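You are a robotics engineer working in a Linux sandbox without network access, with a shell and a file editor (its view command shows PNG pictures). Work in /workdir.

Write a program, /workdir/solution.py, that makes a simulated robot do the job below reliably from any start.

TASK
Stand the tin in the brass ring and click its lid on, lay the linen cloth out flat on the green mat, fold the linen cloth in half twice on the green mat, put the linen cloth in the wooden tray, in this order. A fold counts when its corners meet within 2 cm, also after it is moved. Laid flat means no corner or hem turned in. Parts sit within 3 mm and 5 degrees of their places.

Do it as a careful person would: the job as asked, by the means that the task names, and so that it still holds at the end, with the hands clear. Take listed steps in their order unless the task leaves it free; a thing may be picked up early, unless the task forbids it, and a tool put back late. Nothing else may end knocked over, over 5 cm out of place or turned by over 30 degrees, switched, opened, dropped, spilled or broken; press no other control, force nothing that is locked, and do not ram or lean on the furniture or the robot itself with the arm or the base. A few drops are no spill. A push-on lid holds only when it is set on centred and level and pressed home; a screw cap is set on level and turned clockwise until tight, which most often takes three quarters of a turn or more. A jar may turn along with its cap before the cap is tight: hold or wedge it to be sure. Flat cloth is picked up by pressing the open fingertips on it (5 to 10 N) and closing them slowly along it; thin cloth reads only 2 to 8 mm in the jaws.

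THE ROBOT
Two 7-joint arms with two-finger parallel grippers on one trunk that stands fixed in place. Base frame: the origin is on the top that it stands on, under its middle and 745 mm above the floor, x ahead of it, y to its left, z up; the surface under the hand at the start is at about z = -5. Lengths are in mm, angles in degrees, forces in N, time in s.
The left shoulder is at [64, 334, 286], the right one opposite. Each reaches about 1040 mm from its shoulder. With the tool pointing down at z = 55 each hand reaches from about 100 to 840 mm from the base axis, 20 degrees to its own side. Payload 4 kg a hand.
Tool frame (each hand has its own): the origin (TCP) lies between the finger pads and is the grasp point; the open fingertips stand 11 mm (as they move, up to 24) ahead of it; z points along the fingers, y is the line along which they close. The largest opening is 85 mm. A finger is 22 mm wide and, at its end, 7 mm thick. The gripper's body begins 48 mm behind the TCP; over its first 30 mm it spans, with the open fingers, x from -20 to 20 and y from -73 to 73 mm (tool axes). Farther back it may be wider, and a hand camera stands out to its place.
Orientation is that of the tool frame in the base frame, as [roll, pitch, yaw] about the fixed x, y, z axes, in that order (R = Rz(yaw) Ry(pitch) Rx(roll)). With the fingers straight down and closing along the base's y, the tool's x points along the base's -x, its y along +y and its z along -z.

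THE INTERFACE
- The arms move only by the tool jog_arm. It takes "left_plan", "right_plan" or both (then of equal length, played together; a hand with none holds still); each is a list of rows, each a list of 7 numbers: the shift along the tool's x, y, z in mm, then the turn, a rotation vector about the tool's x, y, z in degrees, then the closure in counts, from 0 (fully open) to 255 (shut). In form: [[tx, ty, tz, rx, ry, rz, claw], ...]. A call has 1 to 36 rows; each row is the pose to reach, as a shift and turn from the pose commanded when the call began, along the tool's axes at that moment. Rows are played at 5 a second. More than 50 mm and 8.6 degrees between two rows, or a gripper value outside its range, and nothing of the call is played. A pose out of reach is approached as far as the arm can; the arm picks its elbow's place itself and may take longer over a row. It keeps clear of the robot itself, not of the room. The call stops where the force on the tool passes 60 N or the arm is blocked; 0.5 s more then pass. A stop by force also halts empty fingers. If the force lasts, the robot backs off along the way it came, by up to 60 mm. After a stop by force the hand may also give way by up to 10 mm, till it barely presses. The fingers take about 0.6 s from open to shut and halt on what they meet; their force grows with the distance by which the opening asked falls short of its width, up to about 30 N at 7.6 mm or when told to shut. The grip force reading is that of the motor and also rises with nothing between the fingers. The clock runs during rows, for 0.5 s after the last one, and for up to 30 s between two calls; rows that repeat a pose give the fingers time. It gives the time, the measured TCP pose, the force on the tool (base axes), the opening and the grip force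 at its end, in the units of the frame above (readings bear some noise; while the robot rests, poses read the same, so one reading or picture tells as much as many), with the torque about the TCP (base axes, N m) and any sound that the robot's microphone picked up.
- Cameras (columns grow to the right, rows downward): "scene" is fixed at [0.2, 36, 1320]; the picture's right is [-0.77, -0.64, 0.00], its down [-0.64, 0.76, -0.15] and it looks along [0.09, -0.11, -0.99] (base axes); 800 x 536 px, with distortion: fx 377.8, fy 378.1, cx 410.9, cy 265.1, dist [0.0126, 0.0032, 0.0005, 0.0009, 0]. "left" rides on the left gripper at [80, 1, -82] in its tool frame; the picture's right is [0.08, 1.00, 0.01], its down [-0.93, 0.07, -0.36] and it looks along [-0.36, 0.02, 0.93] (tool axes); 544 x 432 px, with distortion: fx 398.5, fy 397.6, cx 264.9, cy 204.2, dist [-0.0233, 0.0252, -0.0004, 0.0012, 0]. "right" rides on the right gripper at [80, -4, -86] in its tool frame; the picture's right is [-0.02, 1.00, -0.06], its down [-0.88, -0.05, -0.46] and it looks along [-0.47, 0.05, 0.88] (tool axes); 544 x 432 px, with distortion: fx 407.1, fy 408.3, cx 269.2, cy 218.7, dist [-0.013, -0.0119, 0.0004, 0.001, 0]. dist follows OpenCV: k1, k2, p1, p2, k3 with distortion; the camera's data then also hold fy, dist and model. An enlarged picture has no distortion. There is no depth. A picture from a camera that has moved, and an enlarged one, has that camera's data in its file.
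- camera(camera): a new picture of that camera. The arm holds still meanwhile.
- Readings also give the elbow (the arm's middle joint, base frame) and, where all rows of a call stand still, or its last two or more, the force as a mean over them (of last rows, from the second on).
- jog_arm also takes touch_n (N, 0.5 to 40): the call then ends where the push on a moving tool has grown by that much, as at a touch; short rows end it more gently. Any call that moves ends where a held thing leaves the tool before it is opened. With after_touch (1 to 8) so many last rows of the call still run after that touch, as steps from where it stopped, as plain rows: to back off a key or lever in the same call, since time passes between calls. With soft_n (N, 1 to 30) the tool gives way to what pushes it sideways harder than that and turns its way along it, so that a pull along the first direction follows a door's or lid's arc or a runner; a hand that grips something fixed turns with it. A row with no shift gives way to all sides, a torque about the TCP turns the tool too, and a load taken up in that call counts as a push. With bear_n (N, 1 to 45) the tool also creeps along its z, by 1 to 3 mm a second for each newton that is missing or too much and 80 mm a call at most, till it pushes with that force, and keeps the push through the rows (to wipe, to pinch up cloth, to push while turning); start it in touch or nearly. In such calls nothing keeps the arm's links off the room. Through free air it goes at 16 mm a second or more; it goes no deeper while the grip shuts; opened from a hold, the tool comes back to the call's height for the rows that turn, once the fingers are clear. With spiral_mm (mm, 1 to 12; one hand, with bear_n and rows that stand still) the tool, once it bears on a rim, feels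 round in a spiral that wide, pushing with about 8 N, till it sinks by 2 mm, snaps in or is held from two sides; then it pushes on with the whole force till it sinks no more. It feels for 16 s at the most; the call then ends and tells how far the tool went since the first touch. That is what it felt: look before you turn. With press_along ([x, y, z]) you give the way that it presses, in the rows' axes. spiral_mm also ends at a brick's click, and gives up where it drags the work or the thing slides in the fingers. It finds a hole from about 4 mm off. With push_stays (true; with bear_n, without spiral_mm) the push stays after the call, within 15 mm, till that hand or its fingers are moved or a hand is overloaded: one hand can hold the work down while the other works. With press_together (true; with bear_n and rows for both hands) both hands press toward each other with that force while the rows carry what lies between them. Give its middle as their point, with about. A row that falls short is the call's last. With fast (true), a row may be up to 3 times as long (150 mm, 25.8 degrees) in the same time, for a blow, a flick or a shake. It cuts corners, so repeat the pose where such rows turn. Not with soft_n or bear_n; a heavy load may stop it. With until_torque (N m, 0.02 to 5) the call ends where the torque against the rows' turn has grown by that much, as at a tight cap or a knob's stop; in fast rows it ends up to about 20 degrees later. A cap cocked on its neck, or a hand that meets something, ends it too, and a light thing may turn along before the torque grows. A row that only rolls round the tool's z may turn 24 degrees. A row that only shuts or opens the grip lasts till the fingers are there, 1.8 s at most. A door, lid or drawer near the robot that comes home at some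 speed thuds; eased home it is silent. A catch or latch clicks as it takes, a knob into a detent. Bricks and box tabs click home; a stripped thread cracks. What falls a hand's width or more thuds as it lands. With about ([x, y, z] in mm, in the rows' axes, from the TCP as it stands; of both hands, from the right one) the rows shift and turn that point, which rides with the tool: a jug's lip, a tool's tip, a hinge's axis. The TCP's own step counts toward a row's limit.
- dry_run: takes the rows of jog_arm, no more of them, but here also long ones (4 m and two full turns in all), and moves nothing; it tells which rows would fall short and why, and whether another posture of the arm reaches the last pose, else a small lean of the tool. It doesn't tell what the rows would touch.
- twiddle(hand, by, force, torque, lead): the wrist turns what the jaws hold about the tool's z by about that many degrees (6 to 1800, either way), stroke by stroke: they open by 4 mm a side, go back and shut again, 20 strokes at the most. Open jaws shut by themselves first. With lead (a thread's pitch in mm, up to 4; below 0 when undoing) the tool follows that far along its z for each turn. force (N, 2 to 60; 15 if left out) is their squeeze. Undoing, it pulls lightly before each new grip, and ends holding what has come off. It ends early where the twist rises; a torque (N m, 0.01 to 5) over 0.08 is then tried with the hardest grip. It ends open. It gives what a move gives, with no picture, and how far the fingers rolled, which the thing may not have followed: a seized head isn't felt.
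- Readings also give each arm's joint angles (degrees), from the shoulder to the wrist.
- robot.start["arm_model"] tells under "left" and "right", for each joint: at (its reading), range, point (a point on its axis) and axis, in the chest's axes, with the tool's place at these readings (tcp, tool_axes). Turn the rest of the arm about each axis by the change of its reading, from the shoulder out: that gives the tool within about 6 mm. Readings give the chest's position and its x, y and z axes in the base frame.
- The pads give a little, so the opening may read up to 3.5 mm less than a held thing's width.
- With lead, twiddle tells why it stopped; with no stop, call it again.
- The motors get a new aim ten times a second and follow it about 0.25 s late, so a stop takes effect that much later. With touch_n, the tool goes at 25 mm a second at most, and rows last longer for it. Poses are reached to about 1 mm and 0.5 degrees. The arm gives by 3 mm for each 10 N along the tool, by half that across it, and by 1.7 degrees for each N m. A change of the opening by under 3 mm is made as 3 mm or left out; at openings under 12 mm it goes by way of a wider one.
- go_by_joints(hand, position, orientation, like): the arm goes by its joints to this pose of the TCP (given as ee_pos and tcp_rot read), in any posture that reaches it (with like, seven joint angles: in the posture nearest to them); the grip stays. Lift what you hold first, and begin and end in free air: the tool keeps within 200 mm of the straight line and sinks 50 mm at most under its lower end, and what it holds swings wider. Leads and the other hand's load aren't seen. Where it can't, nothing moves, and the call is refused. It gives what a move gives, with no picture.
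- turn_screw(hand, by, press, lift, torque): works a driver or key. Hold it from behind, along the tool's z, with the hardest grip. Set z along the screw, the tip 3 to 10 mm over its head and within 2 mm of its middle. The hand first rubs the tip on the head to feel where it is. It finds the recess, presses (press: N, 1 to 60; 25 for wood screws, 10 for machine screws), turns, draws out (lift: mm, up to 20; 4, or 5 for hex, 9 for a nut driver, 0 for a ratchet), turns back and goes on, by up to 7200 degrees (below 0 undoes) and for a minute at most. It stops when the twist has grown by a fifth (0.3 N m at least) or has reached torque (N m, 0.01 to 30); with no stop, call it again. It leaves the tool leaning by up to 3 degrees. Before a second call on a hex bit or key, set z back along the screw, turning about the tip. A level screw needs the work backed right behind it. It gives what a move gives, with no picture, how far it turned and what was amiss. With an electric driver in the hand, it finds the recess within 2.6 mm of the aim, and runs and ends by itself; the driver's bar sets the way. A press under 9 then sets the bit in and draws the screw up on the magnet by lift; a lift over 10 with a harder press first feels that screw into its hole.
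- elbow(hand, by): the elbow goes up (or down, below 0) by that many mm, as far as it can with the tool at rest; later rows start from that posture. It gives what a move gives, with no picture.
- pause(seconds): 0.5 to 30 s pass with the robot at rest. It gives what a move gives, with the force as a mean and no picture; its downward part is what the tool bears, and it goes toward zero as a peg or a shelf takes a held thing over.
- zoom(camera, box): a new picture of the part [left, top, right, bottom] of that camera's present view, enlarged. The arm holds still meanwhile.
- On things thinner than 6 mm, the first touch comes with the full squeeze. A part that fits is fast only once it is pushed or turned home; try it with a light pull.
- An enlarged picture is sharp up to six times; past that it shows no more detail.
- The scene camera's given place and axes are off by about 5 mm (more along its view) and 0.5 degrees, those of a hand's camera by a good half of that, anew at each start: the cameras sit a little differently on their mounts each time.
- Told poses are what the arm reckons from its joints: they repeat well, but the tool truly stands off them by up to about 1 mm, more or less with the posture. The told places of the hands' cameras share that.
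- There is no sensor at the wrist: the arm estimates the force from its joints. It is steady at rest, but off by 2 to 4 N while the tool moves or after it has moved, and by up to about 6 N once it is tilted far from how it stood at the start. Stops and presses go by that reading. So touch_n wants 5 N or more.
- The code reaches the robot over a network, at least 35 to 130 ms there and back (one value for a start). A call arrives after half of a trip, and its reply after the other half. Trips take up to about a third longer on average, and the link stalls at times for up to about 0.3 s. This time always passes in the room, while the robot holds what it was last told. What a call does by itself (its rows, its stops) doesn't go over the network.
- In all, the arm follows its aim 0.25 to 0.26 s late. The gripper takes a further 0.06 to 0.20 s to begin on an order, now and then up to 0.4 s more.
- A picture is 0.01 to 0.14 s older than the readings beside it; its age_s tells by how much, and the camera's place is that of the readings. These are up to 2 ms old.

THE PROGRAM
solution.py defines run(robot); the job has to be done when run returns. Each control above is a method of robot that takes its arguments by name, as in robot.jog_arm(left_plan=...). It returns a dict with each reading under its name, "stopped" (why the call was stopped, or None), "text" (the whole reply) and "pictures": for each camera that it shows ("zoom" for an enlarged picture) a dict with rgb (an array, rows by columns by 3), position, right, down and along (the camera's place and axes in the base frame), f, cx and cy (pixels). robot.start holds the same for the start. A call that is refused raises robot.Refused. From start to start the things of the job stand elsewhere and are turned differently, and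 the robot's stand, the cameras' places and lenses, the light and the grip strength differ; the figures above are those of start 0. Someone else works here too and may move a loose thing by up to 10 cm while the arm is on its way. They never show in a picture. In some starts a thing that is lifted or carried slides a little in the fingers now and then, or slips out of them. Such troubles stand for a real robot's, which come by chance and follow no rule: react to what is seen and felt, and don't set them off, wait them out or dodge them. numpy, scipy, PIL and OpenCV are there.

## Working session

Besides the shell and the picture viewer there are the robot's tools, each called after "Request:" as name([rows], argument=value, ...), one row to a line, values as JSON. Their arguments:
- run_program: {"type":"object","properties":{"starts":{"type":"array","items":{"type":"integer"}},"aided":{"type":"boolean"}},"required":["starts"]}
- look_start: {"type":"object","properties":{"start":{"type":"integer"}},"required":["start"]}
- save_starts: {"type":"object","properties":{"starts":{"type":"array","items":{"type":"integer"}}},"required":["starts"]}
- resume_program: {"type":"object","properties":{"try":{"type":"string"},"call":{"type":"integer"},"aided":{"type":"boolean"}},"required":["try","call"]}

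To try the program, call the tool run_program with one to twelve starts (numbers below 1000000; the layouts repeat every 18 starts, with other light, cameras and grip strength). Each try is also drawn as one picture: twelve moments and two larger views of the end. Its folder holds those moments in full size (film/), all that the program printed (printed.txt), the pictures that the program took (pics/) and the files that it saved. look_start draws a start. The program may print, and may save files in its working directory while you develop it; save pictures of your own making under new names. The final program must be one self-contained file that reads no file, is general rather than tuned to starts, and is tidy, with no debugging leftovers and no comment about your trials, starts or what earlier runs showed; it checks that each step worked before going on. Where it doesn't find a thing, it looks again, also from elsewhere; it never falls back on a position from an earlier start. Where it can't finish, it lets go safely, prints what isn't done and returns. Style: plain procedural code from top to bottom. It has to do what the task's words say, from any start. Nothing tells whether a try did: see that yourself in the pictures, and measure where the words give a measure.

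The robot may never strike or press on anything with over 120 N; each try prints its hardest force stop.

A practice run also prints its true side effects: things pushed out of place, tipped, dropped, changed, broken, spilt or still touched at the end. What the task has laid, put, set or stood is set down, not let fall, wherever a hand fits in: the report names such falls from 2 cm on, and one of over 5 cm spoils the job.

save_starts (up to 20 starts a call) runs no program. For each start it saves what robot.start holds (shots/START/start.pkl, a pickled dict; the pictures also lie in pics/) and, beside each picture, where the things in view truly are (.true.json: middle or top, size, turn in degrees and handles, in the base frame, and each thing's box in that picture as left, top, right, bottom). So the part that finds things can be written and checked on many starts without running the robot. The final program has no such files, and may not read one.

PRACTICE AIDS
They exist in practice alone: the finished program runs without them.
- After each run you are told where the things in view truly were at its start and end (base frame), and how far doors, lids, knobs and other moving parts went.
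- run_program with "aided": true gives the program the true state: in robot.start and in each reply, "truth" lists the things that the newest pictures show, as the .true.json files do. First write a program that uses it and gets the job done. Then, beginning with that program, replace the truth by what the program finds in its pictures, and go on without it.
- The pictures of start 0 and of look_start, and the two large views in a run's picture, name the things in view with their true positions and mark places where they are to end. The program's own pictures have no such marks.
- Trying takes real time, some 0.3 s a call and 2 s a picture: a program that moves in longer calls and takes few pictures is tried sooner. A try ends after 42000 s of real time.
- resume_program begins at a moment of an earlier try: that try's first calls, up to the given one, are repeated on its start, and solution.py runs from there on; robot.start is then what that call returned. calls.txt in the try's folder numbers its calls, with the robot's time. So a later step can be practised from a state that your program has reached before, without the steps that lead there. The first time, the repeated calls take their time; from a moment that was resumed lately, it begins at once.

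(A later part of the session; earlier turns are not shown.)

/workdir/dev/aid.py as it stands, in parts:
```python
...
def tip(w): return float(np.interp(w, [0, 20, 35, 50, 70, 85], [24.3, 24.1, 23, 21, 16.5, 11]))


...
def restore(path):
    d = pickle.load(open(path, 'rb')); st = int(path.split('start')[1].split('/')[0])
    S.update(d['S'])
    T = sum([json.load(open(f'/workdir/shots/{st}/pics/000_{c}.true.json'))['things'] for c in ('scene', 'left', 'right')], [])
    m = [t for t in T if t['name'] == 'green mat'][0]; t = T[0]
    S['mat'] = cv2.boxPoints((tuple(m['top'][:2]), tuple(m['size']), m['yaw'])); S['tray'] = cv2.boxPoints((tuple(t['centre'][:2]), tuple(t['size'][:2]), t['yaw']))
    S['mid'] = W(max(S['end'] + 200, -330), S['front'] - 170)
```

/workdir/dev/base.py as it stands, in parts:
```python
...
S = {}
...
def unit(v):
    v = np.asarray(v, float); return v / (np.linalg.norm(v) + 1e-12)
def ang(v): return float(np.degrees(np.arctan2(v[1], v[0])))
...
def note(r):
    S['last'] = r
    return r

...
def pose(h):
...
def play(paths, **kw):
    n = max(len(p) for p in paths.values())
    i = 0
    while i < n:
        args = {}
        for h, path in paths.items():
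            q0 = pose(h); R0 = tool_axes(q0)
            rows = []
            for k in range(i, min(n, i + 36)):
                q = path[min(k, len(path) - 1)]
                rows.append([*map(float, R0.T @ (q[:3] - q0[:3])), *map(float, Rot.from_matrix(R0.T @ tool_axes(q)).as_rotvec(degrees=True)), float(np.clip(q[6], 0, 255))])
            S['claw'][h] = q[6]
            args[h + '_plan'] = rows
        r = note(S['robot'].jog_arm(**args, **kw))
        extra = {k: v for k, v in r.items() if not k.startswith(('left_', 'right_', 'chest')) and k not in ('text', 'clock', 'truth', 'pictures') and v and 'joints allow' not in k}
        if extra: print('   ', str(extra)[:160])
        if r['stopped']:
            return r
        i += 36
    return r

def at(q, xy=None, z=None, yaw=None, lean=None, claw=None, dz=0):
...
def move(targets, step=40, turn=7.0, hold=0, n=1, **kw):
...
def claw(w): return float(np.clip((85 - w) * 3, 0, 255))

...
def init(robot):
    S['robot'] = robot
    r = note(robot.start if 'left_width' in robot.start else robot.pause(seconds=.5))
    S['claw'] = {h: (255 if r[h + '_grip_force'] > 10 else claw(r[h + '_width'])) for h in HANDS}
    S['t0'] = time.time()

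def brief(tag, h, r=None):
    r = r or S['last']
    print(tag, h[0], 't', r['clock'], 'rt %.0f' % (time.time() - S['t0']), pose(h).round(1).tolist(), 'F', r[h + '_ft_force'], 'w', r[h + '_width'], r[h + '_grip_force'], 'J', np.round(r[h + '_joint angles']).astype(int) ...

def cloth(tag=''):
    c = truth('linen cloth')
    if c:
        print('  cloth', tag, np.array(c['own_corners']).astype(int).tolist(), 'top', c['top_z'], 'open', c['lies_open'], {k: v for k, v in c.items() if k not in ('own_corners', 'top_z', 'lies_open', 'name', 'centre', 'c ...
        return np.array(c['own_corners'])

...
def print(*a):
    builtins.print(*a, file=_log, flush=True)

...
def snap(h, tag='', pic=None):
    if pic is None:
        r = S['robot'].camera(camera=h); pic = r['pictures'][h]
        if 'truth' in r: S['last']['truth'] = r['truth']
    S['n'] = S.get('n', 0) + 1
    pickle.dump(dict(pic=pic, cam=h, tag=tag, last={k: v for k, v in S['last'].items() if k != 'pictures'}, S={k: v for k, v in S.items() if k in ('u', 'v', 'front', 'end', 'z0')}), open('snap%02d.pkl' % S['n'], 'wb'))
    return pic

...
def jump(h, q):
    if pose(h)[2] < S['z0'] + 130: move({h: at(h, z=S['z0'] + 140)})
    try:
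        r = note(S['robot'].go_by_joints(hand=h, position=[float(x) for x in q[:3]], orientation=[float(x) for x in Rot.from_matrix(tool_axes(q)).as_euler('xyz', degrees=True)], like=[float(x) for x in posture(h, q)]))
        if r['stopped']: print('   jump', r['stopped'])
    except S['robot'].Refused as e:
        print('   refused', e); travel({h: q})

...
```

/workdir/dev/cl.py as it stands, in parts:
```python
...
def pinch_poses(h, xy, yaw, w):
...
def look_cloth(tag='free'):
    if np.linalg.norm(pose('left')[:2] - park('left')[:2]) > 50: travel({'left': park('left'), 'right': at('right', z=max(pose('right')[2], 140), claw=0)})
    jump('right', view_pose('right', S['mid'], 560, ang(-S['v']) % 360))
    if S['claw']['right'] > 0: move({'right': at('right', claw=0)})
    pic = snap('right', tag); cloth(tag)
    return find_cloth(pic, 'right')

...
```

View /workdir/start0/pics/000_scene.png

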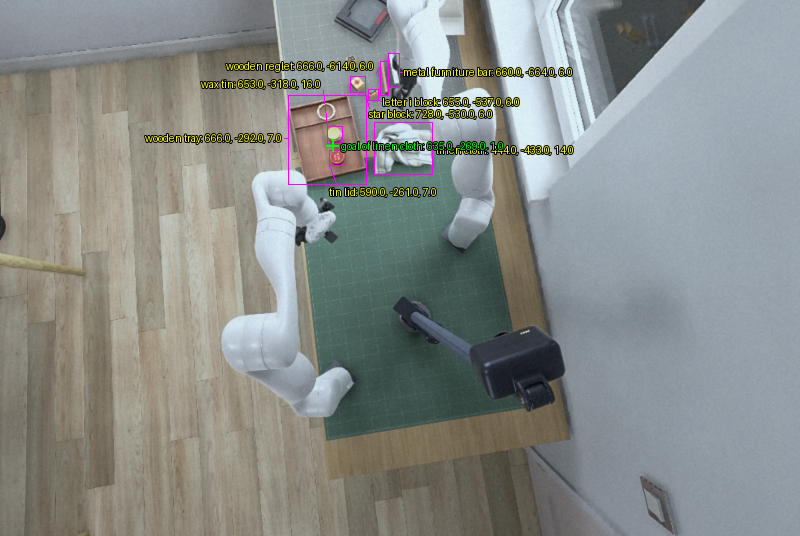

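View /workdir/start0/pics/000_right.png

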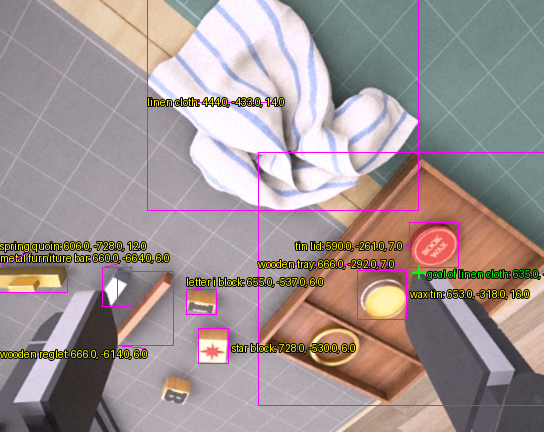

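```bash
cd /workdir; cat dev/show.py dev/multi.py dev/snaps.py dev/geo.py dev/mont.py dev/t2.py; python3 -c "
import json
d=json.load(open('shots/0/pics/000_scene.true.json'))
for t in d['things']: print(t)
print([k for k in d])
"; nproc; free -g
```

```text
import sys, glob, os, cv2
sys.path.insert(0,'/workdir/dev')
from mont import montage
def rundir(a):
    ds=sorted(glob.glob('/workdir/runs/*'))
    return ds[-1] if a=='last' else [d for d in ds if os.path.basename(d).startswith('%03d'%int(a))][0]
if __name__=='__main__':
    d=rundir(sys.argv[1]); pat=sys.argv[2] if len(sys.argv)>2 else '*'
    lo=int(sys.argv[3]) if len(sys.argv)>3 else 1; hi=int(sys.argv[4]) if len(sys.argv)>4 else 99999
    W=int(sys.argv[5]) if len(sys.argv)>5 else 400
    fs=[f for f in sorted(glob.glob(d+'/pics/*_%s.png'%pat)) if lo<=int(os.path.basename(f).split('_')[0])<=hi]
    ims=[cv2.imread(f) for f in fs]
    ims=[i[:, (i.shape[1]-int(i.shape[0]*1.25))//2:(i.shape[1]+int(i.shape[0]*1.25))//2] if i.shape[1]>1.3*i.shape[0] else i for i in ims]
    ims=[cv2.resize(i,(W,int(i.shape[0]*W/i.shape[1])),interpolation=cv2.INTER_AREA) for i in ims]
    montage(ims,min(len(ims),1600//W),'/workdir/out/m1.png',[os.path.basename(f)[:-4] for f in fs]); print(d,len(fs))
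import sys, glob, os, cv2
sys.path.insert(0,'/workdir/dev')
from mont import montage
n=int(sys.argv[1]); pats=sys.argv[2].split(','); cols=int(sys.argv[3]); W=1600//cols
ims=[];lab=[]
for d in sorted(glob.glob('/workdir/runs/*'))[-n:]:
    for f in sorted(sum([glob.glob(d+'/pics/*_%s.png'%p) for p in pats],[])):
        if os.path.basename(f).startswith('000'): continue
        i=cv2.imread(f)
        if i.shape[1]>1.3*i.shape[0]: i=i[:, (i.shape[1]-int(i.shape[0]*1.25))//2:(i.shape[1]+int(i.shape[0]*1.25))//2]
        ims.append(cv2.resize(i,(W,int(i.shape[0]*W/i.shape[1])),interpolation=cv2.INTER_AREA)); lab.append(os.path.basename(d)+' '+os.path.basename(f)[:-4])
montage(ims,cols,'/workdir/out/m1.png',lab)
import sys, glob, os, cv2, pickle, numpy as np
sys.path.insert(0,'/workdir/dev')
from mont import montage
from geo import *
def corners(d):
    for t in d['last'].get('truth',[]):
        if t['name']=='linen cloth': return np.array(t['own_corners']), t
    return None, None
def draw(d, size=320, span=560):
    C,t=corners(d); pic=d['pic']
    c=np.array(t['centre']) if t else np.array([330,-110])
    res=span/size; x0,y1=c[0]-span/2,c[1]+span/2
    o=ortho(pic,x0,x0+span,y1-span,y1,d['S']['z0'],res/2)[...,::-1].copy()
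    o=cv2.resize(o,(size,size),interpolation=cv2.INTER_AREA)
    if C is not None:
        for k,p in enumerate(C):
            P=pic['position']; p=P+(p-P)*(P[2]-d['S']['z0'])/(P[2]-p[2])
            cv2.circle(o,(int((p[0]-x0)/res),int((y1-p[1])/res)),4,[(0,0,255),(0,200,255),(255,0,255),(255,0,0)][k],1)
    return o
if __name__=='__main__':
    tags=sys.argv[2].split(','); cols=int(sys.argv[3]); ims=[];lab=[]
    span=float(sys.argv[4]) if len(sys.argv)>4 else 560
    for f in sorted(glob.glob('/workdir/runs/%s/snap*.pkl'%sys.argv[1])):
        d=pickle.load(open(f,'rb'))
        if d['tag'] in tags:
            ims.append(draw(d,1600//cols,span)); lab.append(f.split('start')[1].replace('/snap',' ')[:-4])
    montage(ims,cols,'/workdir/out/m1.png',lab)
import numpy as np, cv2, json, pickle
def project(pic, P):
    P=np.asarray(P,float); d=P-np.asarray(pic['position'])
    z=d@np.asarray(pic['along']); x=d@np.asarray(pic['right'])/z; y=d@np.asarray(pic['down'])/z
    if pic.get('dist') is not None:
        k1,k2,p1,p2,k3=pic['dist']; r=np.minimum(x*x+y*y,3)
        g=1+k1*r+k2*r*r+k3*r**3
        x,y=x*g+2*p1*x*y+p2*(r+2*x*x), y*g+p1*(r+2*y*y)+2*p2*x*y
    u=pic['cx']+pic['f']*x; v=pic['cy']+pic.get('fy',pic['f'])*y
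    u=np.where(z>1,u,-1e4); v=np.where(z>1,v,-1e4)
    return np.stack([u,v],-1)
def ortho(pic,x0,x1,y0,y1,z,res):
    xs=np.arange(x0,x1,res); ys=np.arange(y1,y0,-res)
    X,Y=np.meshgrid(xs,ys)
    uv=project(pic,np.stack([X,Y,np.full_like(X,z,dtype=float)],-1)).astype(np.float32)
    return cv2.remap(np.ascontiguousarray(pic['rgb']),uv[...,0],uv[...,1],cv2.INTER_LINEAR)
def loadpic(p):
    d=json.load(open(p.replace('.png','.json'))); d['rgb']=cv2.imread(p)[...,::-1].copy()
    for k in('position','right','down','along'): d[k]=np.array(d[k])
    return d
import cv2, numpy as np, sys
def montage(ims, cols, path, labels=None):
    h=max(i.shape[0] for i in ims); w=max(i.shape[1] for i in ims)
    rows=(len(ims)+cols-1)//cols
    M=np.zeros((rows*h,cols*w,3),np.uint8)
    for k,i in enumerate(ims):
        if i.ndim==2: i=cv2.cvtColor(i,cv2.COLOR_GRAY2BGR)
        r,c=divmod(k,cols)
        M[r*h:r*h+i.shape[0],c*w:c*w+i.shape[1]]=i
        if labels: cv2.putText(M,str(labels[k]),(c*w+4,r*h+18),0,0.6,(0,0,255),2)
    cv2.imwrite(path,M)
from snaps import *
import os; os.chdir('/tmp')
G={}; exec(open('/workdir/dev/base.py').read()+open('/workdir/dev/vis.py').read(),G); S=G['S']
def setup(f):
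    d=pickle.load(open(f,'rb')); S.update(d['S']); S['last']=d['last']; S['claw']={'left':0,'right':0}
    if 'mat' not in d['S']:
        st=int(f.split('start')[1].split('/')[0]); T=sum([json.load(open(f'/workdir/shots/{st}/pics/000_{c}.true.json'))['things'] for c in('scene','left','right')],[])
        m=[t for t in T if t['name']=='green mat'][0]; t=T[0]
        S['mat']=cv2.boxPoints((tuple(m['top'][:2]),tuple(m['size']),m['yaw'])); S['tray']=cv2.boxPoints((tuple(t['centre'][:2]),tuple(t['size'][:2]),t['yaw']))
    return d
def pict(d,cl,size=400,span=520):
    C,_=corners(d); LOW=G['MAP_LOW']
    o=np.uint8(cl['rgb'][...,::-1]).copy()
    f=lambda p:tuple(int(x) for x in np.round(p-LOW))
    for p,c in zip(cl['edge'][::4],cl['cut_off'][::4]): cv2.circle(o,f(p),0,(0,0,255) if c else (0,0,0),1)
    if C is not None:
        for p in G['on_plane'](d['pic'],C,S['z0']+2): cv2.circle(o,f(p),7,(255,0,255),2)
    for t in cl['tips']:
        cv2.line(o,f(t['at']),f(t['at']-t['inward']*(8+40*t['corner'])),(0,0,255) if t['hand'] else (0,255,255),2)
    o=cv2.getRectSubPix(o,(span,span),tuple(float(x) for x in (cl['edge'].max(0)+cl['edge'].min(0))/2-LOW))[::-1]
    return cv2.resize(o,(size,size),interpolation=cv2.INTER_AREA)
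if __name__=='__main__':
    rows=[];ims=[];lab=[]
    tags=sys.argv[2].split(','); cols=int(sys.argv[3])
    for f in sorted(glob.glob('/workdir/runs/%s/snap*.pkl'%sys.argv[1])):
        d=setup(f)
        if d['tag'] not in tags: continue
        cl=G['find_cloth'](d['pic'],d['cam']); C,tt=corners(d)
        if cl is None: print(f,'none'); continue
        P=G['on_plane'](d['pic'],C,S['z0']+2)
        for t in cl['tips']: rows.append((t['corner'],np.linalg.norm(P-t['at'],axis=1).min()))
        ims.append(pict(d,cl,1600//cols)); lab.append(f.split('start')[1].replace('/snap',' ')[:-4]+' %.2f'%tt['lies_open'])
    rows=np.array(rows)
    for a,b in((0,.02),(.02,.1),(.1,.3),(.3,.5),(.5,.7),(.7,1.1)):
        r=rows[(rows[:,0]>=a)&(rows[:,0]<b)]; print(a,b,len(r),(r[:,1]<12).sum())
    k=slice(*[int(x) for x in sys.argv[4].split(':')]) if len(sys.argv)>4 else slice(None)
    montage(ims[k],cols,'/workdir/out/m1.png',lab[k])
{'name': 'wooden tray', 'centre': [666.0, -292.0, 7.0], 'size': [297.0, 227.0, 24.0], 'yaw': 144.0, 'tilt': 0, 'foot_top_z': [-5.0, 19.0], 'box': [288, 95, 366, 184]}
{'name': 'wax tin', 'centre': [653.0, -318.0, 16.0], 'size': [53.0, 53.0, 30.0], 'yaw': 144.0, 'tilt': 0, 'foot_top_z': [1.0, 31.0], 'box': [327, 126, 342, 143]}
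{'name': 'tin lid', 'centre': [590.0, -261.0, 7.0], 'size': [55.0, 55.0, 12.0], 'yaw': 144.0, 'tilt': 0, 'foot_top_z': [1.0, 13.0], 'box': [329, 150, 345, 165]}
{'name': 'linen cloth', 'centre': [444.0, -433.0, 14.0], 'corners': [[529.0, -439.0, 21.0], [445.0, -303.0, 8.0], [310.0, -468.0, -1.0], [397.0, -560.0, 9.0]], 'top_z': 70.0, 'own_corners': [[457.0, -403.0, -5.0], [445.0, -303.0, 8.0], [365.0, -499.0, -5.0], [478.0, -511.0, -5.0]], 'lies_open': 0.28, 'box': [374, 122, 432, 174]}
{'name': 'green mat', 'top': [101.0, -75.0, -5.0], 'size': [960.0, 680.0], 'yaw': 139.0}
{'name': 'wooden tray', 'top': [635.0, -269.0, 1.0], 'size': [208.0, 214.0], 'yaw': 144.0}
{'name': 'letter i block', 'centre': [655.0, -537.0, 6.0], 'size': [14.0, 33.0, 23.0], 'yaw': 164.0, 'tilt': 0, 'foot_top_z': [-5.0, 18.0], 'box': [368, 89, 378, 100]}
{'name': 'wooden reglet', 'centre': [666.0, -614.0, 6.0], 'size': [127.0, 9.0, 21.0], 'yaw': 139.0, 'tilt': 0, 'foot_top_z': [-5.0, 16.0], 'box': [380, 61, 388, 95]}
{'name': 'metal furniture bar', 'centre': [660.0, -664.0, 6.0], 'size': [126.0, 17.0, 21.0], 'yaw': 141.0, 'tilt': 0, 'foot_top_z': [-5.0, 16.0], 'box': [388, 53, 399, 87]}
{'name': 'spring quoin', 'centre': [606.0, -728.0, 12.0], 'size': [72.0, 16.0, 35.0], 'yaw': 87.0, 'tilt': 0, 'foot_top_z': [-5.0, 30.0]}
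{'name': 'star block', 'centre': [728.0, -530.0, 6.0], 'size': [39.0, 36.0, 23.0], 'yaw': 172.0, 'tilt': 0, 'foot_top_z': [-5.0, 17.0], 'box': [350, 76, 365, 92]}
['time_s', 'things']
2
               total        used        free      shared  buff/cache   available
Mem:               3           0           3           0           0           3
Swap:              0           0           0
```

```bash
cd /workdir; grep -E "^(down|bear|w[0-9]+|lift|  cloth)" runs/007_start14/log.txt | cut -c1-150 | head -40; grep -E " rt " runs/006_start14/log.txt | cut -c1-40 | head -40 | paste - - ; cd dev; python3 t2.py '006_start14' free 3 0:3
```

```text
  cloth  [[305, -368, -2], [527, -151, -5], [375, 66, -5], [101, -105, -5]] top 24.0 open 0.85 {}
down l t 91.2 rt 9 [128.7, -105.7, 19.0, -12.0, 0.1, -0.3, 153.0] F [-0.5, 0.1, 4.7] w 33.7 0.0 J [81, 42, 1, 108, -1, 30, 112]
bear l t 92.2 rt 11 [128.7, -106.0, 18.9, -11.9, 0.1, -0.3, 153.0] F [-0.9, 0.7, 8.0] w 34.0 0.3 J [81, 42, 1, 108, -1, 30, 112]
w24 l t 94.0 rt 15 [128.9, -106.2, 19.7, -11.9, 0.2, -0.4, 183.0] F [-1.1, 0.9, 7.9] w 23.7 0.9 J [82, 42, 1, 108, -1, 30, 112]
w12 l t 95.5 rt 19 [128.7, -106.0, 20.1, -11.8, 0.0, -0.4, 219.0] F [-0.3, -0.4, 8.8] w 11.8 0.8 J [81, 42, 1, 108, -1, 30, 112]
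w0 l t 106.4 rt 41 [129.2, -106.5, 19.7, -11.7, -0.2, -0.4, 255.0] F [-0.2, 0.2, 7.4] w 0.0 16.2 J [81, 42, 0, 108, -1, 30, 112]
  cloth  [[289, -367, -3], [519, -145, -5], [362, 73, -5], [99, -103, -5]] top 20.0 open 0.84 {}
lift l t 107.7 rt 45 [128.7, -105.7, 42.3, -11.8, -0.3, -0.3, 255.0] F [-0.1, 1.0, 1.2] w 0.0 16.9 J [80, 39, 0, 107, 0, 34, 111]
  cloth  [[289, -367, -3], [519, -145, -5], [362, 72, -5], [95, -108, -5]] top 20.0 open 0.85 {}
down l t 126.5 rt 62 [304.7, -322.8, 18.0, 179.6, 0.2, -0.1, 123.0] F [-0.6, 0.9, 1.8] w 44.0 0.9 J [70, 71, 1, 37, 0, 72, -69]
bear l t 127.6 rt 64 [305.3, -323.4, 17.5, 179.6, 0.2, -0.2, 123.0] F [-1.3, 1.3, 6.3] w 44.4 0.8 J [70, 71, 1, 37, 0, 72, -69]
w32 l t 129.3 rt 69 [305.6, -324.6, 18.9, 179.1, 0.1, -0.2, 159.0] F [-1.1, 0.4, 8.9] w 31.8 1.0 J [70, 71, 0, 36, 0, 72, -68]
w16 l t 130.9 rt 73 [305.3, -323.9, 20.0, 179.6, 0.1, -0.4, 207.0] F [0.1, -2.6, 8.4] w 15.9 0.6 J [69, 71, 0, 37, 0, 72, -69]
w0 l t 132.6 rt 78 [305.4, -324.0, 19.9, 179.6, 0.2, -0.0, 255.0] F [-0.7, 0.9, 8.8] w 1.5 28.2 J [70, 71, 1, 36, 0, 73, -69]
  cloth  [[300, -348, -2], [512, -143, -5], [363, 69, -5], [94, -115, -5]] top 12.0 open 0.85 {}
lift l t 133.8 rt 82 [305.1, -322.2, 39.4, 179.6, 0.2, 0.3, 255.0] F [-0.5, -1.1, 1.0] w 1.5 28.5 J [70, 70, 1, 36, 0, 75, -69]
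  cloth  [[297, -369, -2], [512, -143, -5], [363, 69, -5], [94, -115, -5]] top 10.0 open 0.86 {}
down l t 152.4 rt 102 [140.4, -108.3, 18.2, -12.0, -0.1, -0.2, 135.0] F [-2.7, -0.9, 2.4] w 39.6 0.0 J [79, 42, 0, 107, 0, 31, 113]
bear l t 153.4 rt 104 [140.4, -108.6, 18.0, -12.1, -0.1, -0.1, 135.0] F [-2.9, 0.7, 7.6] w 40.0 1.0 J [79, 42, 0, 107, 0, 31, 113]
w28 l t 155.5 rt 109 [140.4, -108.9, 19.6, -12.0, -0.4, -0.0, 171.0] F [-2.4, -0.1, 7.1] w 28.1 0.8 J [79, 42, 0, 106, 0, 31, 113]
w14 l t 157.5 rt 114 [140.6, -108.8, 20.1, -11.9, -0.2, -0.4, 213.0] F [-1.7, 0.0, 8.1] w 13.7 1.5 J [79, 42, 0, 107, 0, 31, 113]
w0 l t 159.5 rt 121 [140.4, -108.9, 20.0, -11.9, -0.3, -0.1, 255.0] F [-1.5, 0.3, 8.3] w 1.9 31.5 J [79, 42, 0, 106, 0, 31, 113]
  cloth  [[279, -370, -1], [504, -137, -5], [343, 72, -5], [96, -112, -5]] top 19.0 open 0.83 {}
lift l t 160.7 rt 125 [140.0, -107.6, 41.4, -11.9, -0.3, 0.1, 255.0] F [-1.2, -0.9, 1.0] w 1.9 31.9 J [79, 40, -1, 106, 0, 34, 112]
  cloth  [[273, -366, -1], [502, -136, -5], [341, 71, -5], [90, -107, -5]] top 17.0 open 0.84 {}
park l t 3.6 rt 4 [449.7, 330.2, 199.9, 	down r t 20.2 rt 23 [433.1, -547.4, 18.9
pinch r t 24.0 rt 38 [433.8, -547.7, 20.	dragged r t 36.2 rt 79 [432.5, -268.5, 3
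down l t 53.0 rt 101 [352.8, -73.1, 19.8	down r t 54.6 rt 105 [435.1, -282.3, 19.
pinch l t 58.3 rt 117 [352.8, -73.2, 20.	pinch r t 58.3 rt 117 [435.2, -282.3, 19
up l t 62.5 rt 132 [239.8, -90.1, 357.1,	up r t 62.5 rt 132 [375.3, -258.4, 356.4
taut l t 65.9 rt 141 [223.1, -70.1, 357.	taut r t 65.9 rt 141 [392.7, -280.0, 356
laid l t 71.7 rt 159 [344.7, 29.2, 40.8,	laid r t 71.7 rt 159 [510.9, -178.9, 40.
down l t 97.6 rt 182 [128.2, -105.2, 19.	down r t 99.3 rt 186 [304.3, -342.1, 21.
pinch l t 107.5 rt 204 [127.8, -105.7, 1	pinch r t 107.5 rt 204 [304.0, -341.9, 2
up l t 112.1 rt 220 [221.9, -66.1, 357.3	up r t 112.1 rt 220 [397.1, -284.7, 356.
laid l t 118.2 rt 236 [336.6, 36.2, 39.5	laid r t 118.2 rt 236 [521.0, -191.7, 40
down l t 141.9 rt 266 [523.7, -198.6, 19	down r t 143.3 rt 271 [357.8, -369.6, 22
pinch l t 147.1 rt 285 [522.7, -198.6, 1	pinch r t 147.1 rt 285 [359.1, -369.7, 2
up l t 151.7 rt 304 [235.6, -87.8, 357.0	up r t 151.7 rt 304 [378.8, -263.9, 354.
taut l t 153.2 rt 309 [233.4, -83.9, 356	taut r t 153.2 rt 309 [382.1, -266.8, 35
laid l t 159.0 rt 330 [354.3, 12.1, 40.5	laid r t 159.0 rt 330 [503.6, -167.8, 41
down l t 178.4 rt 351 [356.3, 27.1, 17.7	down r t 180.0 rt 354 [345.5, -292.5, 19
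pinch l t 192.8 rt 385 [357.8, 27.2, 18.	pinch r t 192.8 rt 385 [345.4, -292.2, 2
up l t 197.6 rt 400 [211.1, -56.0, 356.8	up r t 197.6 rt 400 [406.1, -294.9, 355.
taut l t 203.0 rt 415 [176.4, -11.7, 359	taut r t 203.0 rt 415 [439.8, -338.2, 35
0 0.02 22 8
0.02 0.1 2 0
0.1 0.3 4 2
0.3 0.5 2 2
0.5 0.7 1 1
0.7 1.1 2 2
```

View /workdir/out/m1.png

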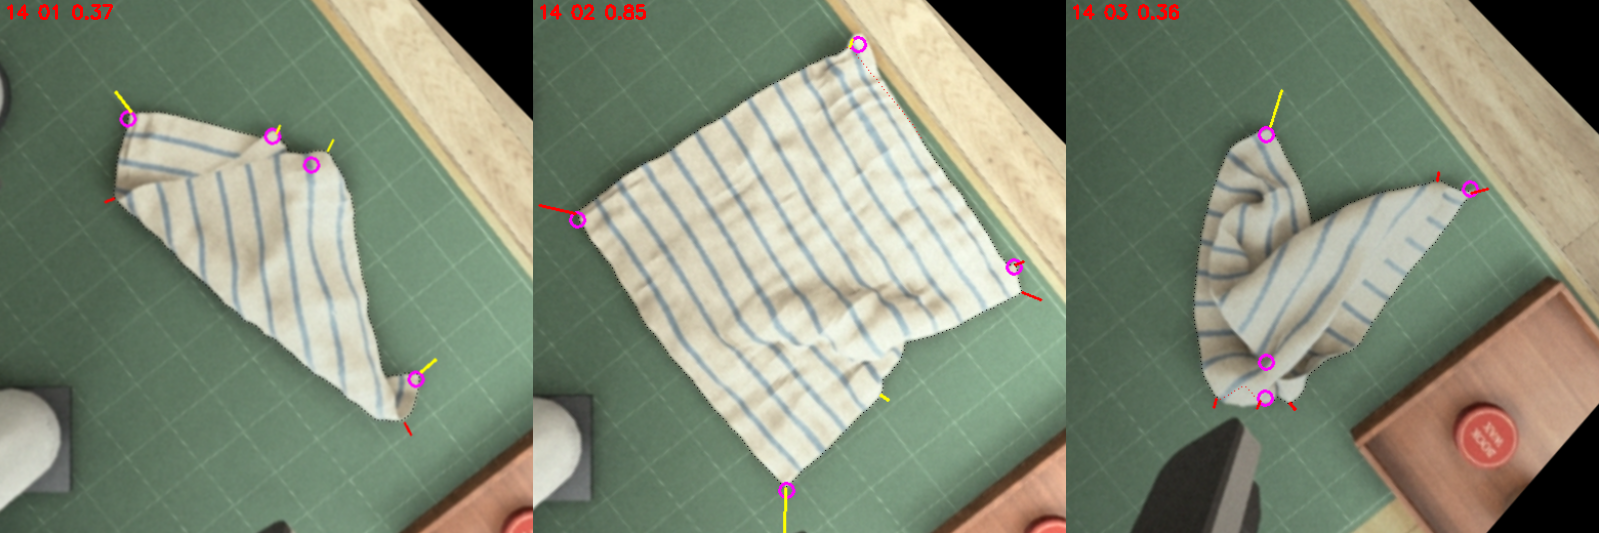

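```bash
cd /workdir; cat > dev/e7.py <<'E'
def best_pose(h, g, yaw, w):
    return min(pinch_poses(h, g, yaw, w), key=lambda q: abs(q[3] - (120 if h == 'left' else 190)))

def smooth(pts, ways, dist, w=0, force=5):
    goals = {h: best_pose(h, pts[h], ang(ways[h]), w) for h in pts}
    for h in sorted(goals, key=lambda h: h != 'right'): jump(h, at(goals[h], z=S['z0'] + 130))
    move({h: [at(q, dz=40), at(q, dz=20), at(q, dz=6)] for h, q in goals.items()}, step=25)
    for h in goals:
        move({h: at(goals[h], dz=-7)}, step=2, touch_n=5); brief('down', h)
    move({h: at(h, pose(h)[:2] + ways[h] * dist) for h in goals}, step=5, bear_n=force)
    for h in goals: brief('slid', h); S['robot'].camera(camera=h)
    cloth()
    move({h: at(h, dz=40) for h in goals})

def run(robot):
    init(robot); restore('/workdir/runs/006_start14/snap02.pkl')
    snap('right', 'free'); C = cloth()
    note(robot.pause(seconds=10)); snap('right', 'free'); C = cloth()[:, :2]
    D, C_, B, A = C
    d = unit(B - D)
    smooth({'left': B - d * 28, 'right': D + d * 28}, {'left': d, 'right': -d}, 22)
    look_cloth(); D, C_, B, A = cloth()[:, :2]
    d = unit(A - C_)
    smooth({'left': A - d * 28, 'right': C_ + d * 28}, {'left': d, 'right': -d}, 25)
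    look_cloth()
    note(robot.pause(seconds=10)); snap('right', 'free'); cloth()
E
cat dev/base.py dev/vis.py dev/aid.py dev/cl.py dev/e7.py > solution.py
```

```text
(no output)
```

Request:
resume_program(try="runs/006_start14", call=28, aided=true)

```text
start 14: the program ran to its end; ended at 149 s after 30 calls; force stops 0; side effects: none; picture: runs/008_start14/film.png
truly, at the start (base frame, mm): wooden tray middle [628.0, -475.0, 7.0], turned 128.0 degrees; wax tin middle [608.0, -502.0, 17.0], turned 128.0 degrees; tin lid middle [560.0, -424.0, 7.0], turned 128.0 degrees; linen cloth middle [424.0, -641.0, 14.0], its own corners [[449.0, -617.0, -5.0], [435.0, -523.0, 13.0], [332.0, -717.0, -5.0], [484.0, -691.0, -5.0]], 27% lying open; green mat top [120.0, -165.0, -6.0], turned 129.0 degrees; wooden tray top [603.0, -443.0, 1.0], turned 128.0 degrees; letter i block middle [537.0, -673.0, 5.0], turned 84.0 degrees; wooden reglet middle [556.0, -779.0, 4.0], turned 129.0 degrees; spring quoin middle [439.0, -847.0, 11.0], turned -180.0 degrees; metal furniture bar middle [533.0, -862.0, 5.0], turned 114.0 degrees; star block middle [679.0, -723.0, 7.0], turned 141.0 degrees; letter b block middle [673.0, -828.0, 6.0], turned 89.0 degrees
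truly, at the end (base frame, mm): wooden tray middle [628.0, -475.0, 7.0], turned 128.0 degrees; wax tin middle [608.0, -502.0, 17.0], turned 128.0 degrees; tin lid middle [560.0, -424.0, 7.0], turned 128.0 degrees; linen cloth middle [341.0, -148.0, -4.0], its own corners [[297.0, -370.0, -4.0], [534.0, -141.0, -5.0], [384.0, 63.0, -5.0], [109.0, -104.0, -5.0]], 86% lying open; green mat top [120.0, -165.0, -6.0], turned 129.0 degrees; wooden tray top [603.0, -443.0, 1.0], turned 128.0 degrees
```

```bash
cd /workdir; d=$(ls -d runs/* | tail -1); cut -c1-170 $d/log.txt; python3 dev/show.py last '*' 1 999 400
```

```text
  cloth  [[305, -368, -2], [527, -151, -5], [375, 66, -5], [101, -105, -5]] top 24.0 open 0.85 {}
  cloth  [[305, -368, -2], [527, -151, -5], [375, 66, -5], [101, -105, -5]] top 24.0 open 0.85 {}
    {'stopped': "stopped in row 5 (left hand): the force on the tool changed by as much as was asked; the commanded pose now lies on the row's line, as far along as
down l t 100.7 rt 16 [370.7, 38.2, 19.7, 81.0, -0.1, 0.0, 255.0] F [-0.3, 0.1, 2.2] w 0.0 24.2 J [42, 41, -2, 110, 3, 29, 54]
    {'stopped': "stopped in row 5 (right hand): the force on the tool changed by as much as was asked; the commanded pose now lies on the row's line, as far along a
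down r t 102.1 rt 20 [309.8, -337.3, 21.4, 261.0, -1.5, -8.0, 255.0] F [0.6, 0.5, -0.9] w 0.0 24.7 J [14, 33, 8, 141, 22, 9, 52]
slid l t 103.7 rt 25 [373.4, 59.8, 19.6, 80.9, -0.1, -0.1, 255.0] F [-0.6, -1.1, 3.7] w 0.0 24.5 J [39, 40, -2, 113, 3, 27, 56]
slid r t 103.7 rt 26 [307.2, -359.4, 21.2, 261.0, -1.4, -7.9, 255.0] F [1.1, 2.0, 3.2] w 0.0 24.7 J [9, 32, 9, 142, 24, 8, 55]
  cloth  [[296, -387, -4], [518, -139, -5], [378, 87, -5], [106, -108, -5]] top 17.0 open 0.9 {}
  cloth free [[296, -383, -4], [517, -138, -5], [376, 84, -5], [107, -108, -5]] top 13.0 open 0.9 {}
  cloth  [[296, -383, -4], [517, -138, -5], [376, 84, -5], [107, -108, -5]] top 13.0 open 0.9 {}
    {'stopped': "stopped in row 5 (left hand): the force on the tool changed by as much as was asked; the commanded pose now lies on the row's line, as far along as
down l t 126.4 rt 47 [134.5, -110.4, 19.7, 175.8, -0.0, -0.2, 255.0] F [-1.0, 1.3, 2.3] w 0.0 24.9 J [81, 42, 1, 107, -2, 31, -75]
    {'stopped': "stopped in row 5 (right hand): the force on the tool changed by as much as was asked; the commanded pose now lies on the row's line, as far along a
down r t 128.2 rt 52 [488.8, -135.5, 20.4, 176.0, -0.0, -0.1, 255.0] F [0.5, -0.2, 1.1] w 0.0 23.7 J [25, 44, 0, 101, -1, 35, -28]
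slid l t 129.8 rt 57 [112.0, -107.5, 19.7, 175.9, 0.1, -0.3, 255.0] F [2.1, 0.4, 5.1] w 0.0 24.7 J [84, 42, 2, 108, -2, 30, -77]
slid r t 129.8 rt 58 [512.9, -136.5, 20.5, 176.0, -0.1, 0.0, 255.0] F [-2.6, 1.8, 4.9] w 0.0 24.0 J [23, 46, 0, 97, 0, 38, -26]
  cloth  [[296, -369, -4], [534, -142, -5], [369, 65, -5], [85, -106, -5]] top 10.0 open 0.89 {}
  cloth free [[297, -370, -4], [534, -141, -5], [384, 63, -5], [109, -104, -5]] top 11.0 open 0.86 {}
  cloth  [[297, -370, -4], [534, -141, -5], [384, 63, -5], [109, -104, -5]] top 11.0 open 0.86 {}
/workdir/runs/008_start14 10
```

View /workdir/out/m1.png

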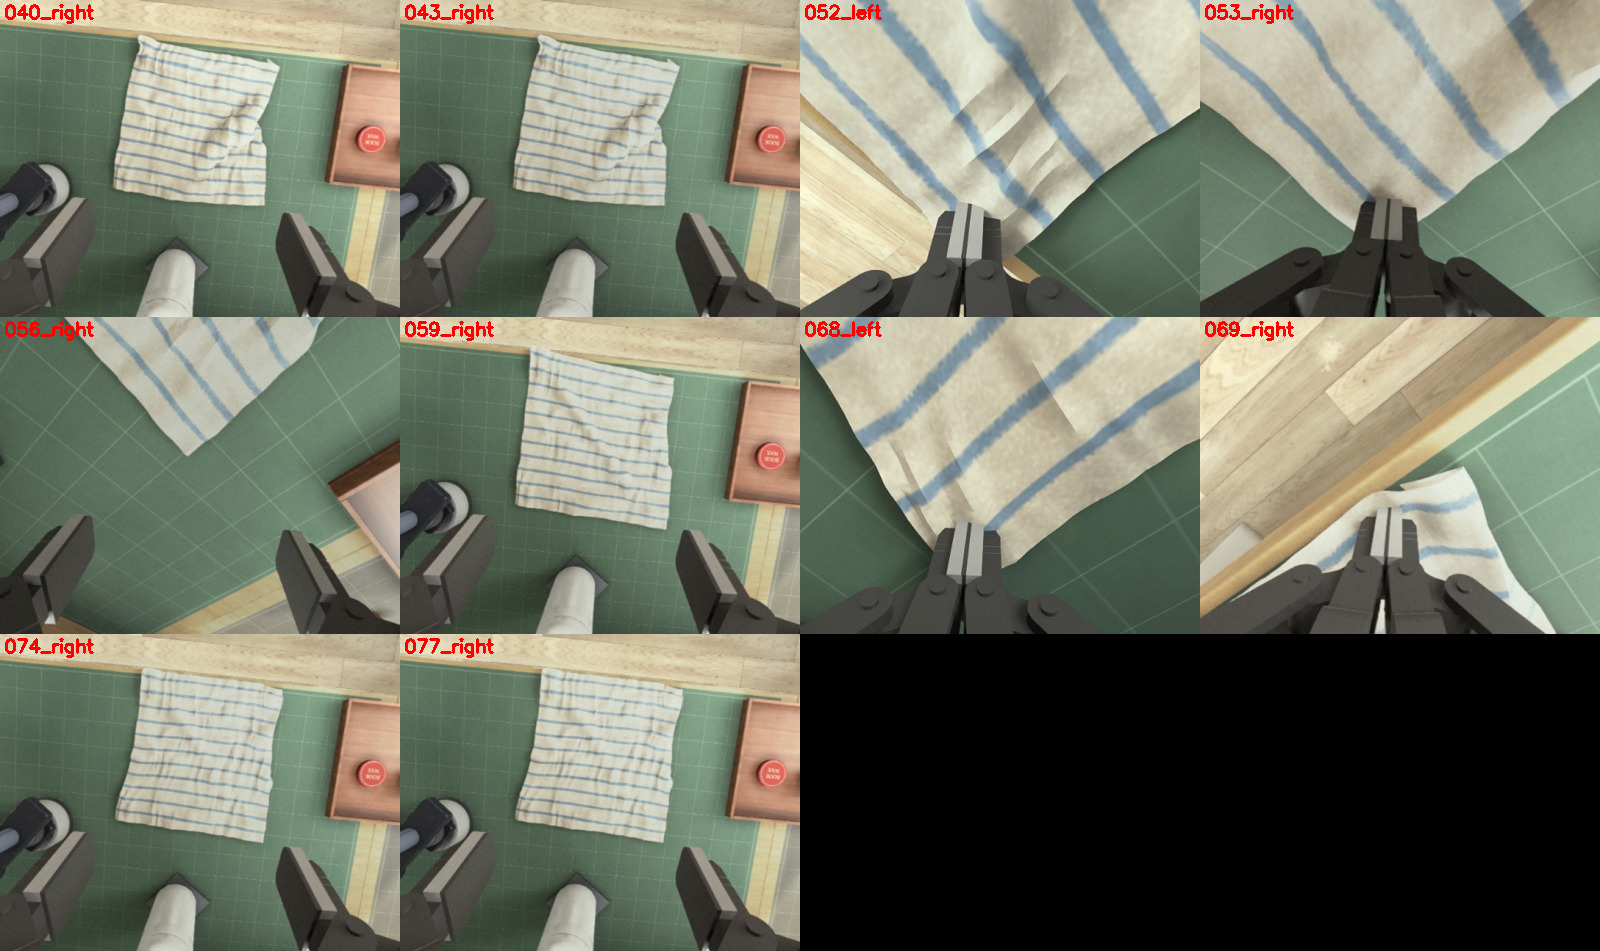

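```bash
cd /workdir; tail -22 runs/008_start14/calls.txt | cut -c1-100; sed -i "s/if extra: print('   ', str(extra)\[:160\])/if extra and 'as much as was asked' not in str(extra): print('   ', str(extra)[:160])/" dev/base.py
cat > dev/e8.py <<'E'
def best_pose(h, g, yaw, w):
    return min(pinch_poses(h, g, yaw, w), key=lambda q: abs(q[3] - (120 if h == 'left' else 190)))

def see():
    S['last']['truth'] = S['robot'].camera(camera='scene')['truth']
    return cloth()[:, :2]

def run(robot):
    init(robot); restore('/workdir/runs/006_start14/snap02.pkl')
    first = True
    for w, inset, side, press, n in ((44, 12, 6, 2, 6), (36, 12, 6, 2, 6), (28, 12, 6, 2, 6), (40, 8, 3, 2, 6), (40, 12, 6, .5, 6), (40, 12, 6, 2, 3), (56, 12, 6, 2, 8)):
        D, C, B, A = see(); print('trial', w, inset, side, press, n)
        goals = {}
        for h, p, a, b in (('left', A, D, B), ('right', D, A, C)):
            e = unit(a - p); f = unit((b - p) - e * (e @ (b - p)))
            goals[h] = best_pose(h, p + e * (side + 7 + w / 2) + f * inset, ang(f), w)
        if first:
            for h in ('right', 'left'): jump(h, at(goals[h], z=S['z0'] + 130))
        first = False
        move({h: [at(q, dz=20), at(q, dz=5)] for h, q in goals.items()}, step=25)
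        for h in goals: move({h: at(goals[h], dz=-7)}, step=2, touch_n=5)
        down = {h: pose(h) for h in goals}
        move({h: at(h, dz=-press) for h in goals}, hold=1)
        F = {h: S['last'][h + '_ft_force'][2] for h in goals}
        play({h: [at(down[h], dz=tip(x) - tip(w) - press, claw=claw(x)) for x in [w, *np.linspace(w, 0, n + 1)[1:], 0, 0]] for h in goals})
        F2 = {h: (S['last'][h + '_ft_force'][2], S['last'][h + '_width']) for h in goals}
        move({h: at(h, dz=35) for h in goals}, step=10)
        for h in goals:
            print('  ', h, 'z %.1f' % down[h][2], 'F', F[h], F2[h], 'w', S['last'][h + '_width'], 't', S['last']['clock'])
        robot.camera(camera='left')
        move({h: at(down[h], dz=tip(0) - tip(w) + 1, claw=255) for h in goals}, step=8)
        play({h: [at(down[h], dz=tip(x) - tip(w) - .5, claw=claw(x)) for x in [0, *np.linspace(0, w, 5), w]] for h in goals})
        move({h: at(h, dz=45) for h in goals}, step=15)
        robot.camera(camera='left')
    look_cloth()
E
cat dev/base.py dev/vis.py dev/aid.py dev/cl.py dev/e8.py > solution.py
```

```text
37 103.7 s jog_arm
38 103.8 s camera
39 103.9 s camera
40 104.7 s jog_arm
41 106.8 s jog_arm
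42 106.9 s camera
43 110.4 s go_by_joints
44 110.5 s camera
45 113.6 s go_by_joints
46 123.2 s go_by_joints
47 124.8 s jog_arm
48 126.4 s jog_arm
49 128.2 s jog_arm
50 129.8 s jog_arm
51 129.9 s camera
52 129.9 s camera
53 130.7 s jog_arm
54 134.7 s jog_arm
55 137.8 s go_by_joints
56 137.8 s camera
57 148.5 s pause
58 148.6 s camera
```

Request:
resume_program(try="runs/008_start14", call=44, aided=true)

```text
start 14: the program ran to its end; ended at 261 s after 90 calls; force stops 0; side effects: none; picture: runs/009_start14/film.png
truly, at the start (base frame, mm): wooden tray middle [628.0, -475.0, 7.0], turned 128.0 degrees; wax tin middle [608.0, -502.0, 17.0], turned 128.0 degrees; tin lid middle [560.0, -424.0, 7.0], turned 128.0 degrees; linen cloth middle [424.0, -641.0, 14.0], its own corners [[449.0, -617.0, -5.0], [435.0, -523.0, 13.0], [332.0, -717.0, -5.0], [484.0, -691.0, -5.0]], 27% lying open; green mat top [120.0, -165.0, -6.0], turned 129.0 degrees; wooden tray top [603.0, -443.0, 1.0], turned 128.0 degrees; letter i block middle [537.0, -673.0, 5.0], turned 84.0 degrees; wooden reglet middle [556.0, -779.0, 4.0], turned 129.0 degrees; spring quoin middle [439.0, -847.0, 11.0], turned -180.0 degrees; metal furniture bar middle [533.0, -862.0, 5.0], turned 114.0 degrees; star block middle [679.0, -723.0, 7.0], turned 141.0 degrees; letter b block middle [673.0, -828.0, 6.0], turned 89.0 degrees
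truly, at the end (base frame, mm): wooden tray middle [628.0, -475.0, 7.0], turned 128.0 degrees; wax tin middle [608.0, -502.0, 17.0], turned 128.0 degrees; tin lid middle [560.0, -424.0, 7.0], turned 128.0 degrees; linen cloth middle [324.0, -189.0, -3.0], its own corners [[294.0, -394.0, -4.0], [502.0, -159.0, -5.0], [352.0, 39.0, -5.0], [117.0, -179.0, -5.0]], 80% lying open; green mat top [120.0, -165.0, -6.0], turned 129.0 degrees; wooden tray top [603.0, -443.0, 1.0], turned 128.0 degrees
```

```bash
cd /workdir; d=$(ls -d runs/* | tail -1); cut -c1-170 $d/log.txt; python3 dev/show.py last '[lr]*' 1 999 320
```

```text
  cloth  [[296, -383, -4], [517, -138, -5], [376, 84, -5], [107, -108, -5]] top 13.0 open 0.9 {}
trial 44 12 6 2 6
   left z 17.9 F 5.8 (6.2, 8.1) w 8.5 t 132.6
   right z 19.2 F 5.7 (10.8, 2.2) w 2.2 t 132.6
    {'stopped': 'stopped in row 4 (left hand): the held thing left the tool; the commanded pose is now the measured one', 'stopped in row 4 (left hand)': 'the held 
  cloth  [[300, -384, -5], [510, -143, -5], [366, 72, -5], [122, -149, -5]] top 11.0 open 0.86 {}
trial 36 12 6 2 6
   left z 19.0 F 5.6 (6.6, 1.9) w 1.9 t 148.1
   right z 20.2 F 4.9 (8.3, 1.9) w 1.9 t 148.1
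  cloth  [[306, -391, -2], [509, -146, -5], [362, 63, -5], [120, -149, -5]] top 11.0 open 0.84 {}
trial 28 12 6 2 6
   left z 19.7 F 5.8 (6.7, 3.0) w 3.0 t 172.9
   right z 20.5 F 6.0 (11.8, 4.8) w 4.4 t 172.9
  cloth  [[307, -394, -2], [507, -147, -5], [361, 59, -5], [114, -147, -5]] top 11.0 open 0.85 {}
trial 40 8 3 2 6
   left z 18.4 F 4.3 (3.7, 1.9) w 1.9 t 187.4
   right z 19.6 F 4.5 (10.3, 1.9) w 1.9 t 187.4
  cloth  [[293, -386, -2], [507, -147, -5], [359, 58, -5], [123, -156, -5]] top 11.0 open 0.84 {}
trial 40 12 6 0.5 6
   left z 18.2 F 1.9 (1.7, 1.9) w 1.9 t 208.3
   right z 19.1 F 1.3 (2.9, 1.9) w 1.9 t 208.3
  cloth  [[296, -389, -3], [507, -149, -5], [355, 54, -5], [118, -163, -5]] top 10.0 open 0.83 {}
trial 40 12 6 2 3
   left z 18.3 F 5.8 (5.4, 1.9) w 1.9 t 223.7
   right z 20.1 F 4.8 (8.3, 1.9) w 1.9 t 223.7
  cloth  [[296, -391, -3], [507, -149, -5], [354, 53, -5], [118, -166, -5]] top 10.0 open 0.83 {}
trial 56 12 6 2 8
   left z 15.8 F 5.0 (7.8, 1.9) w 1.9 t 249.2
   right z 17.7 F 5.5 (7.1, 2.2) w 2.2 t 249.2
  cloth free [[294, -394, -4], [502, -159, -5], [352, 39, -5], [117, -179, -5]] top 12.0 open 0.8 {}
/workdir/runs/009_start14 17
```

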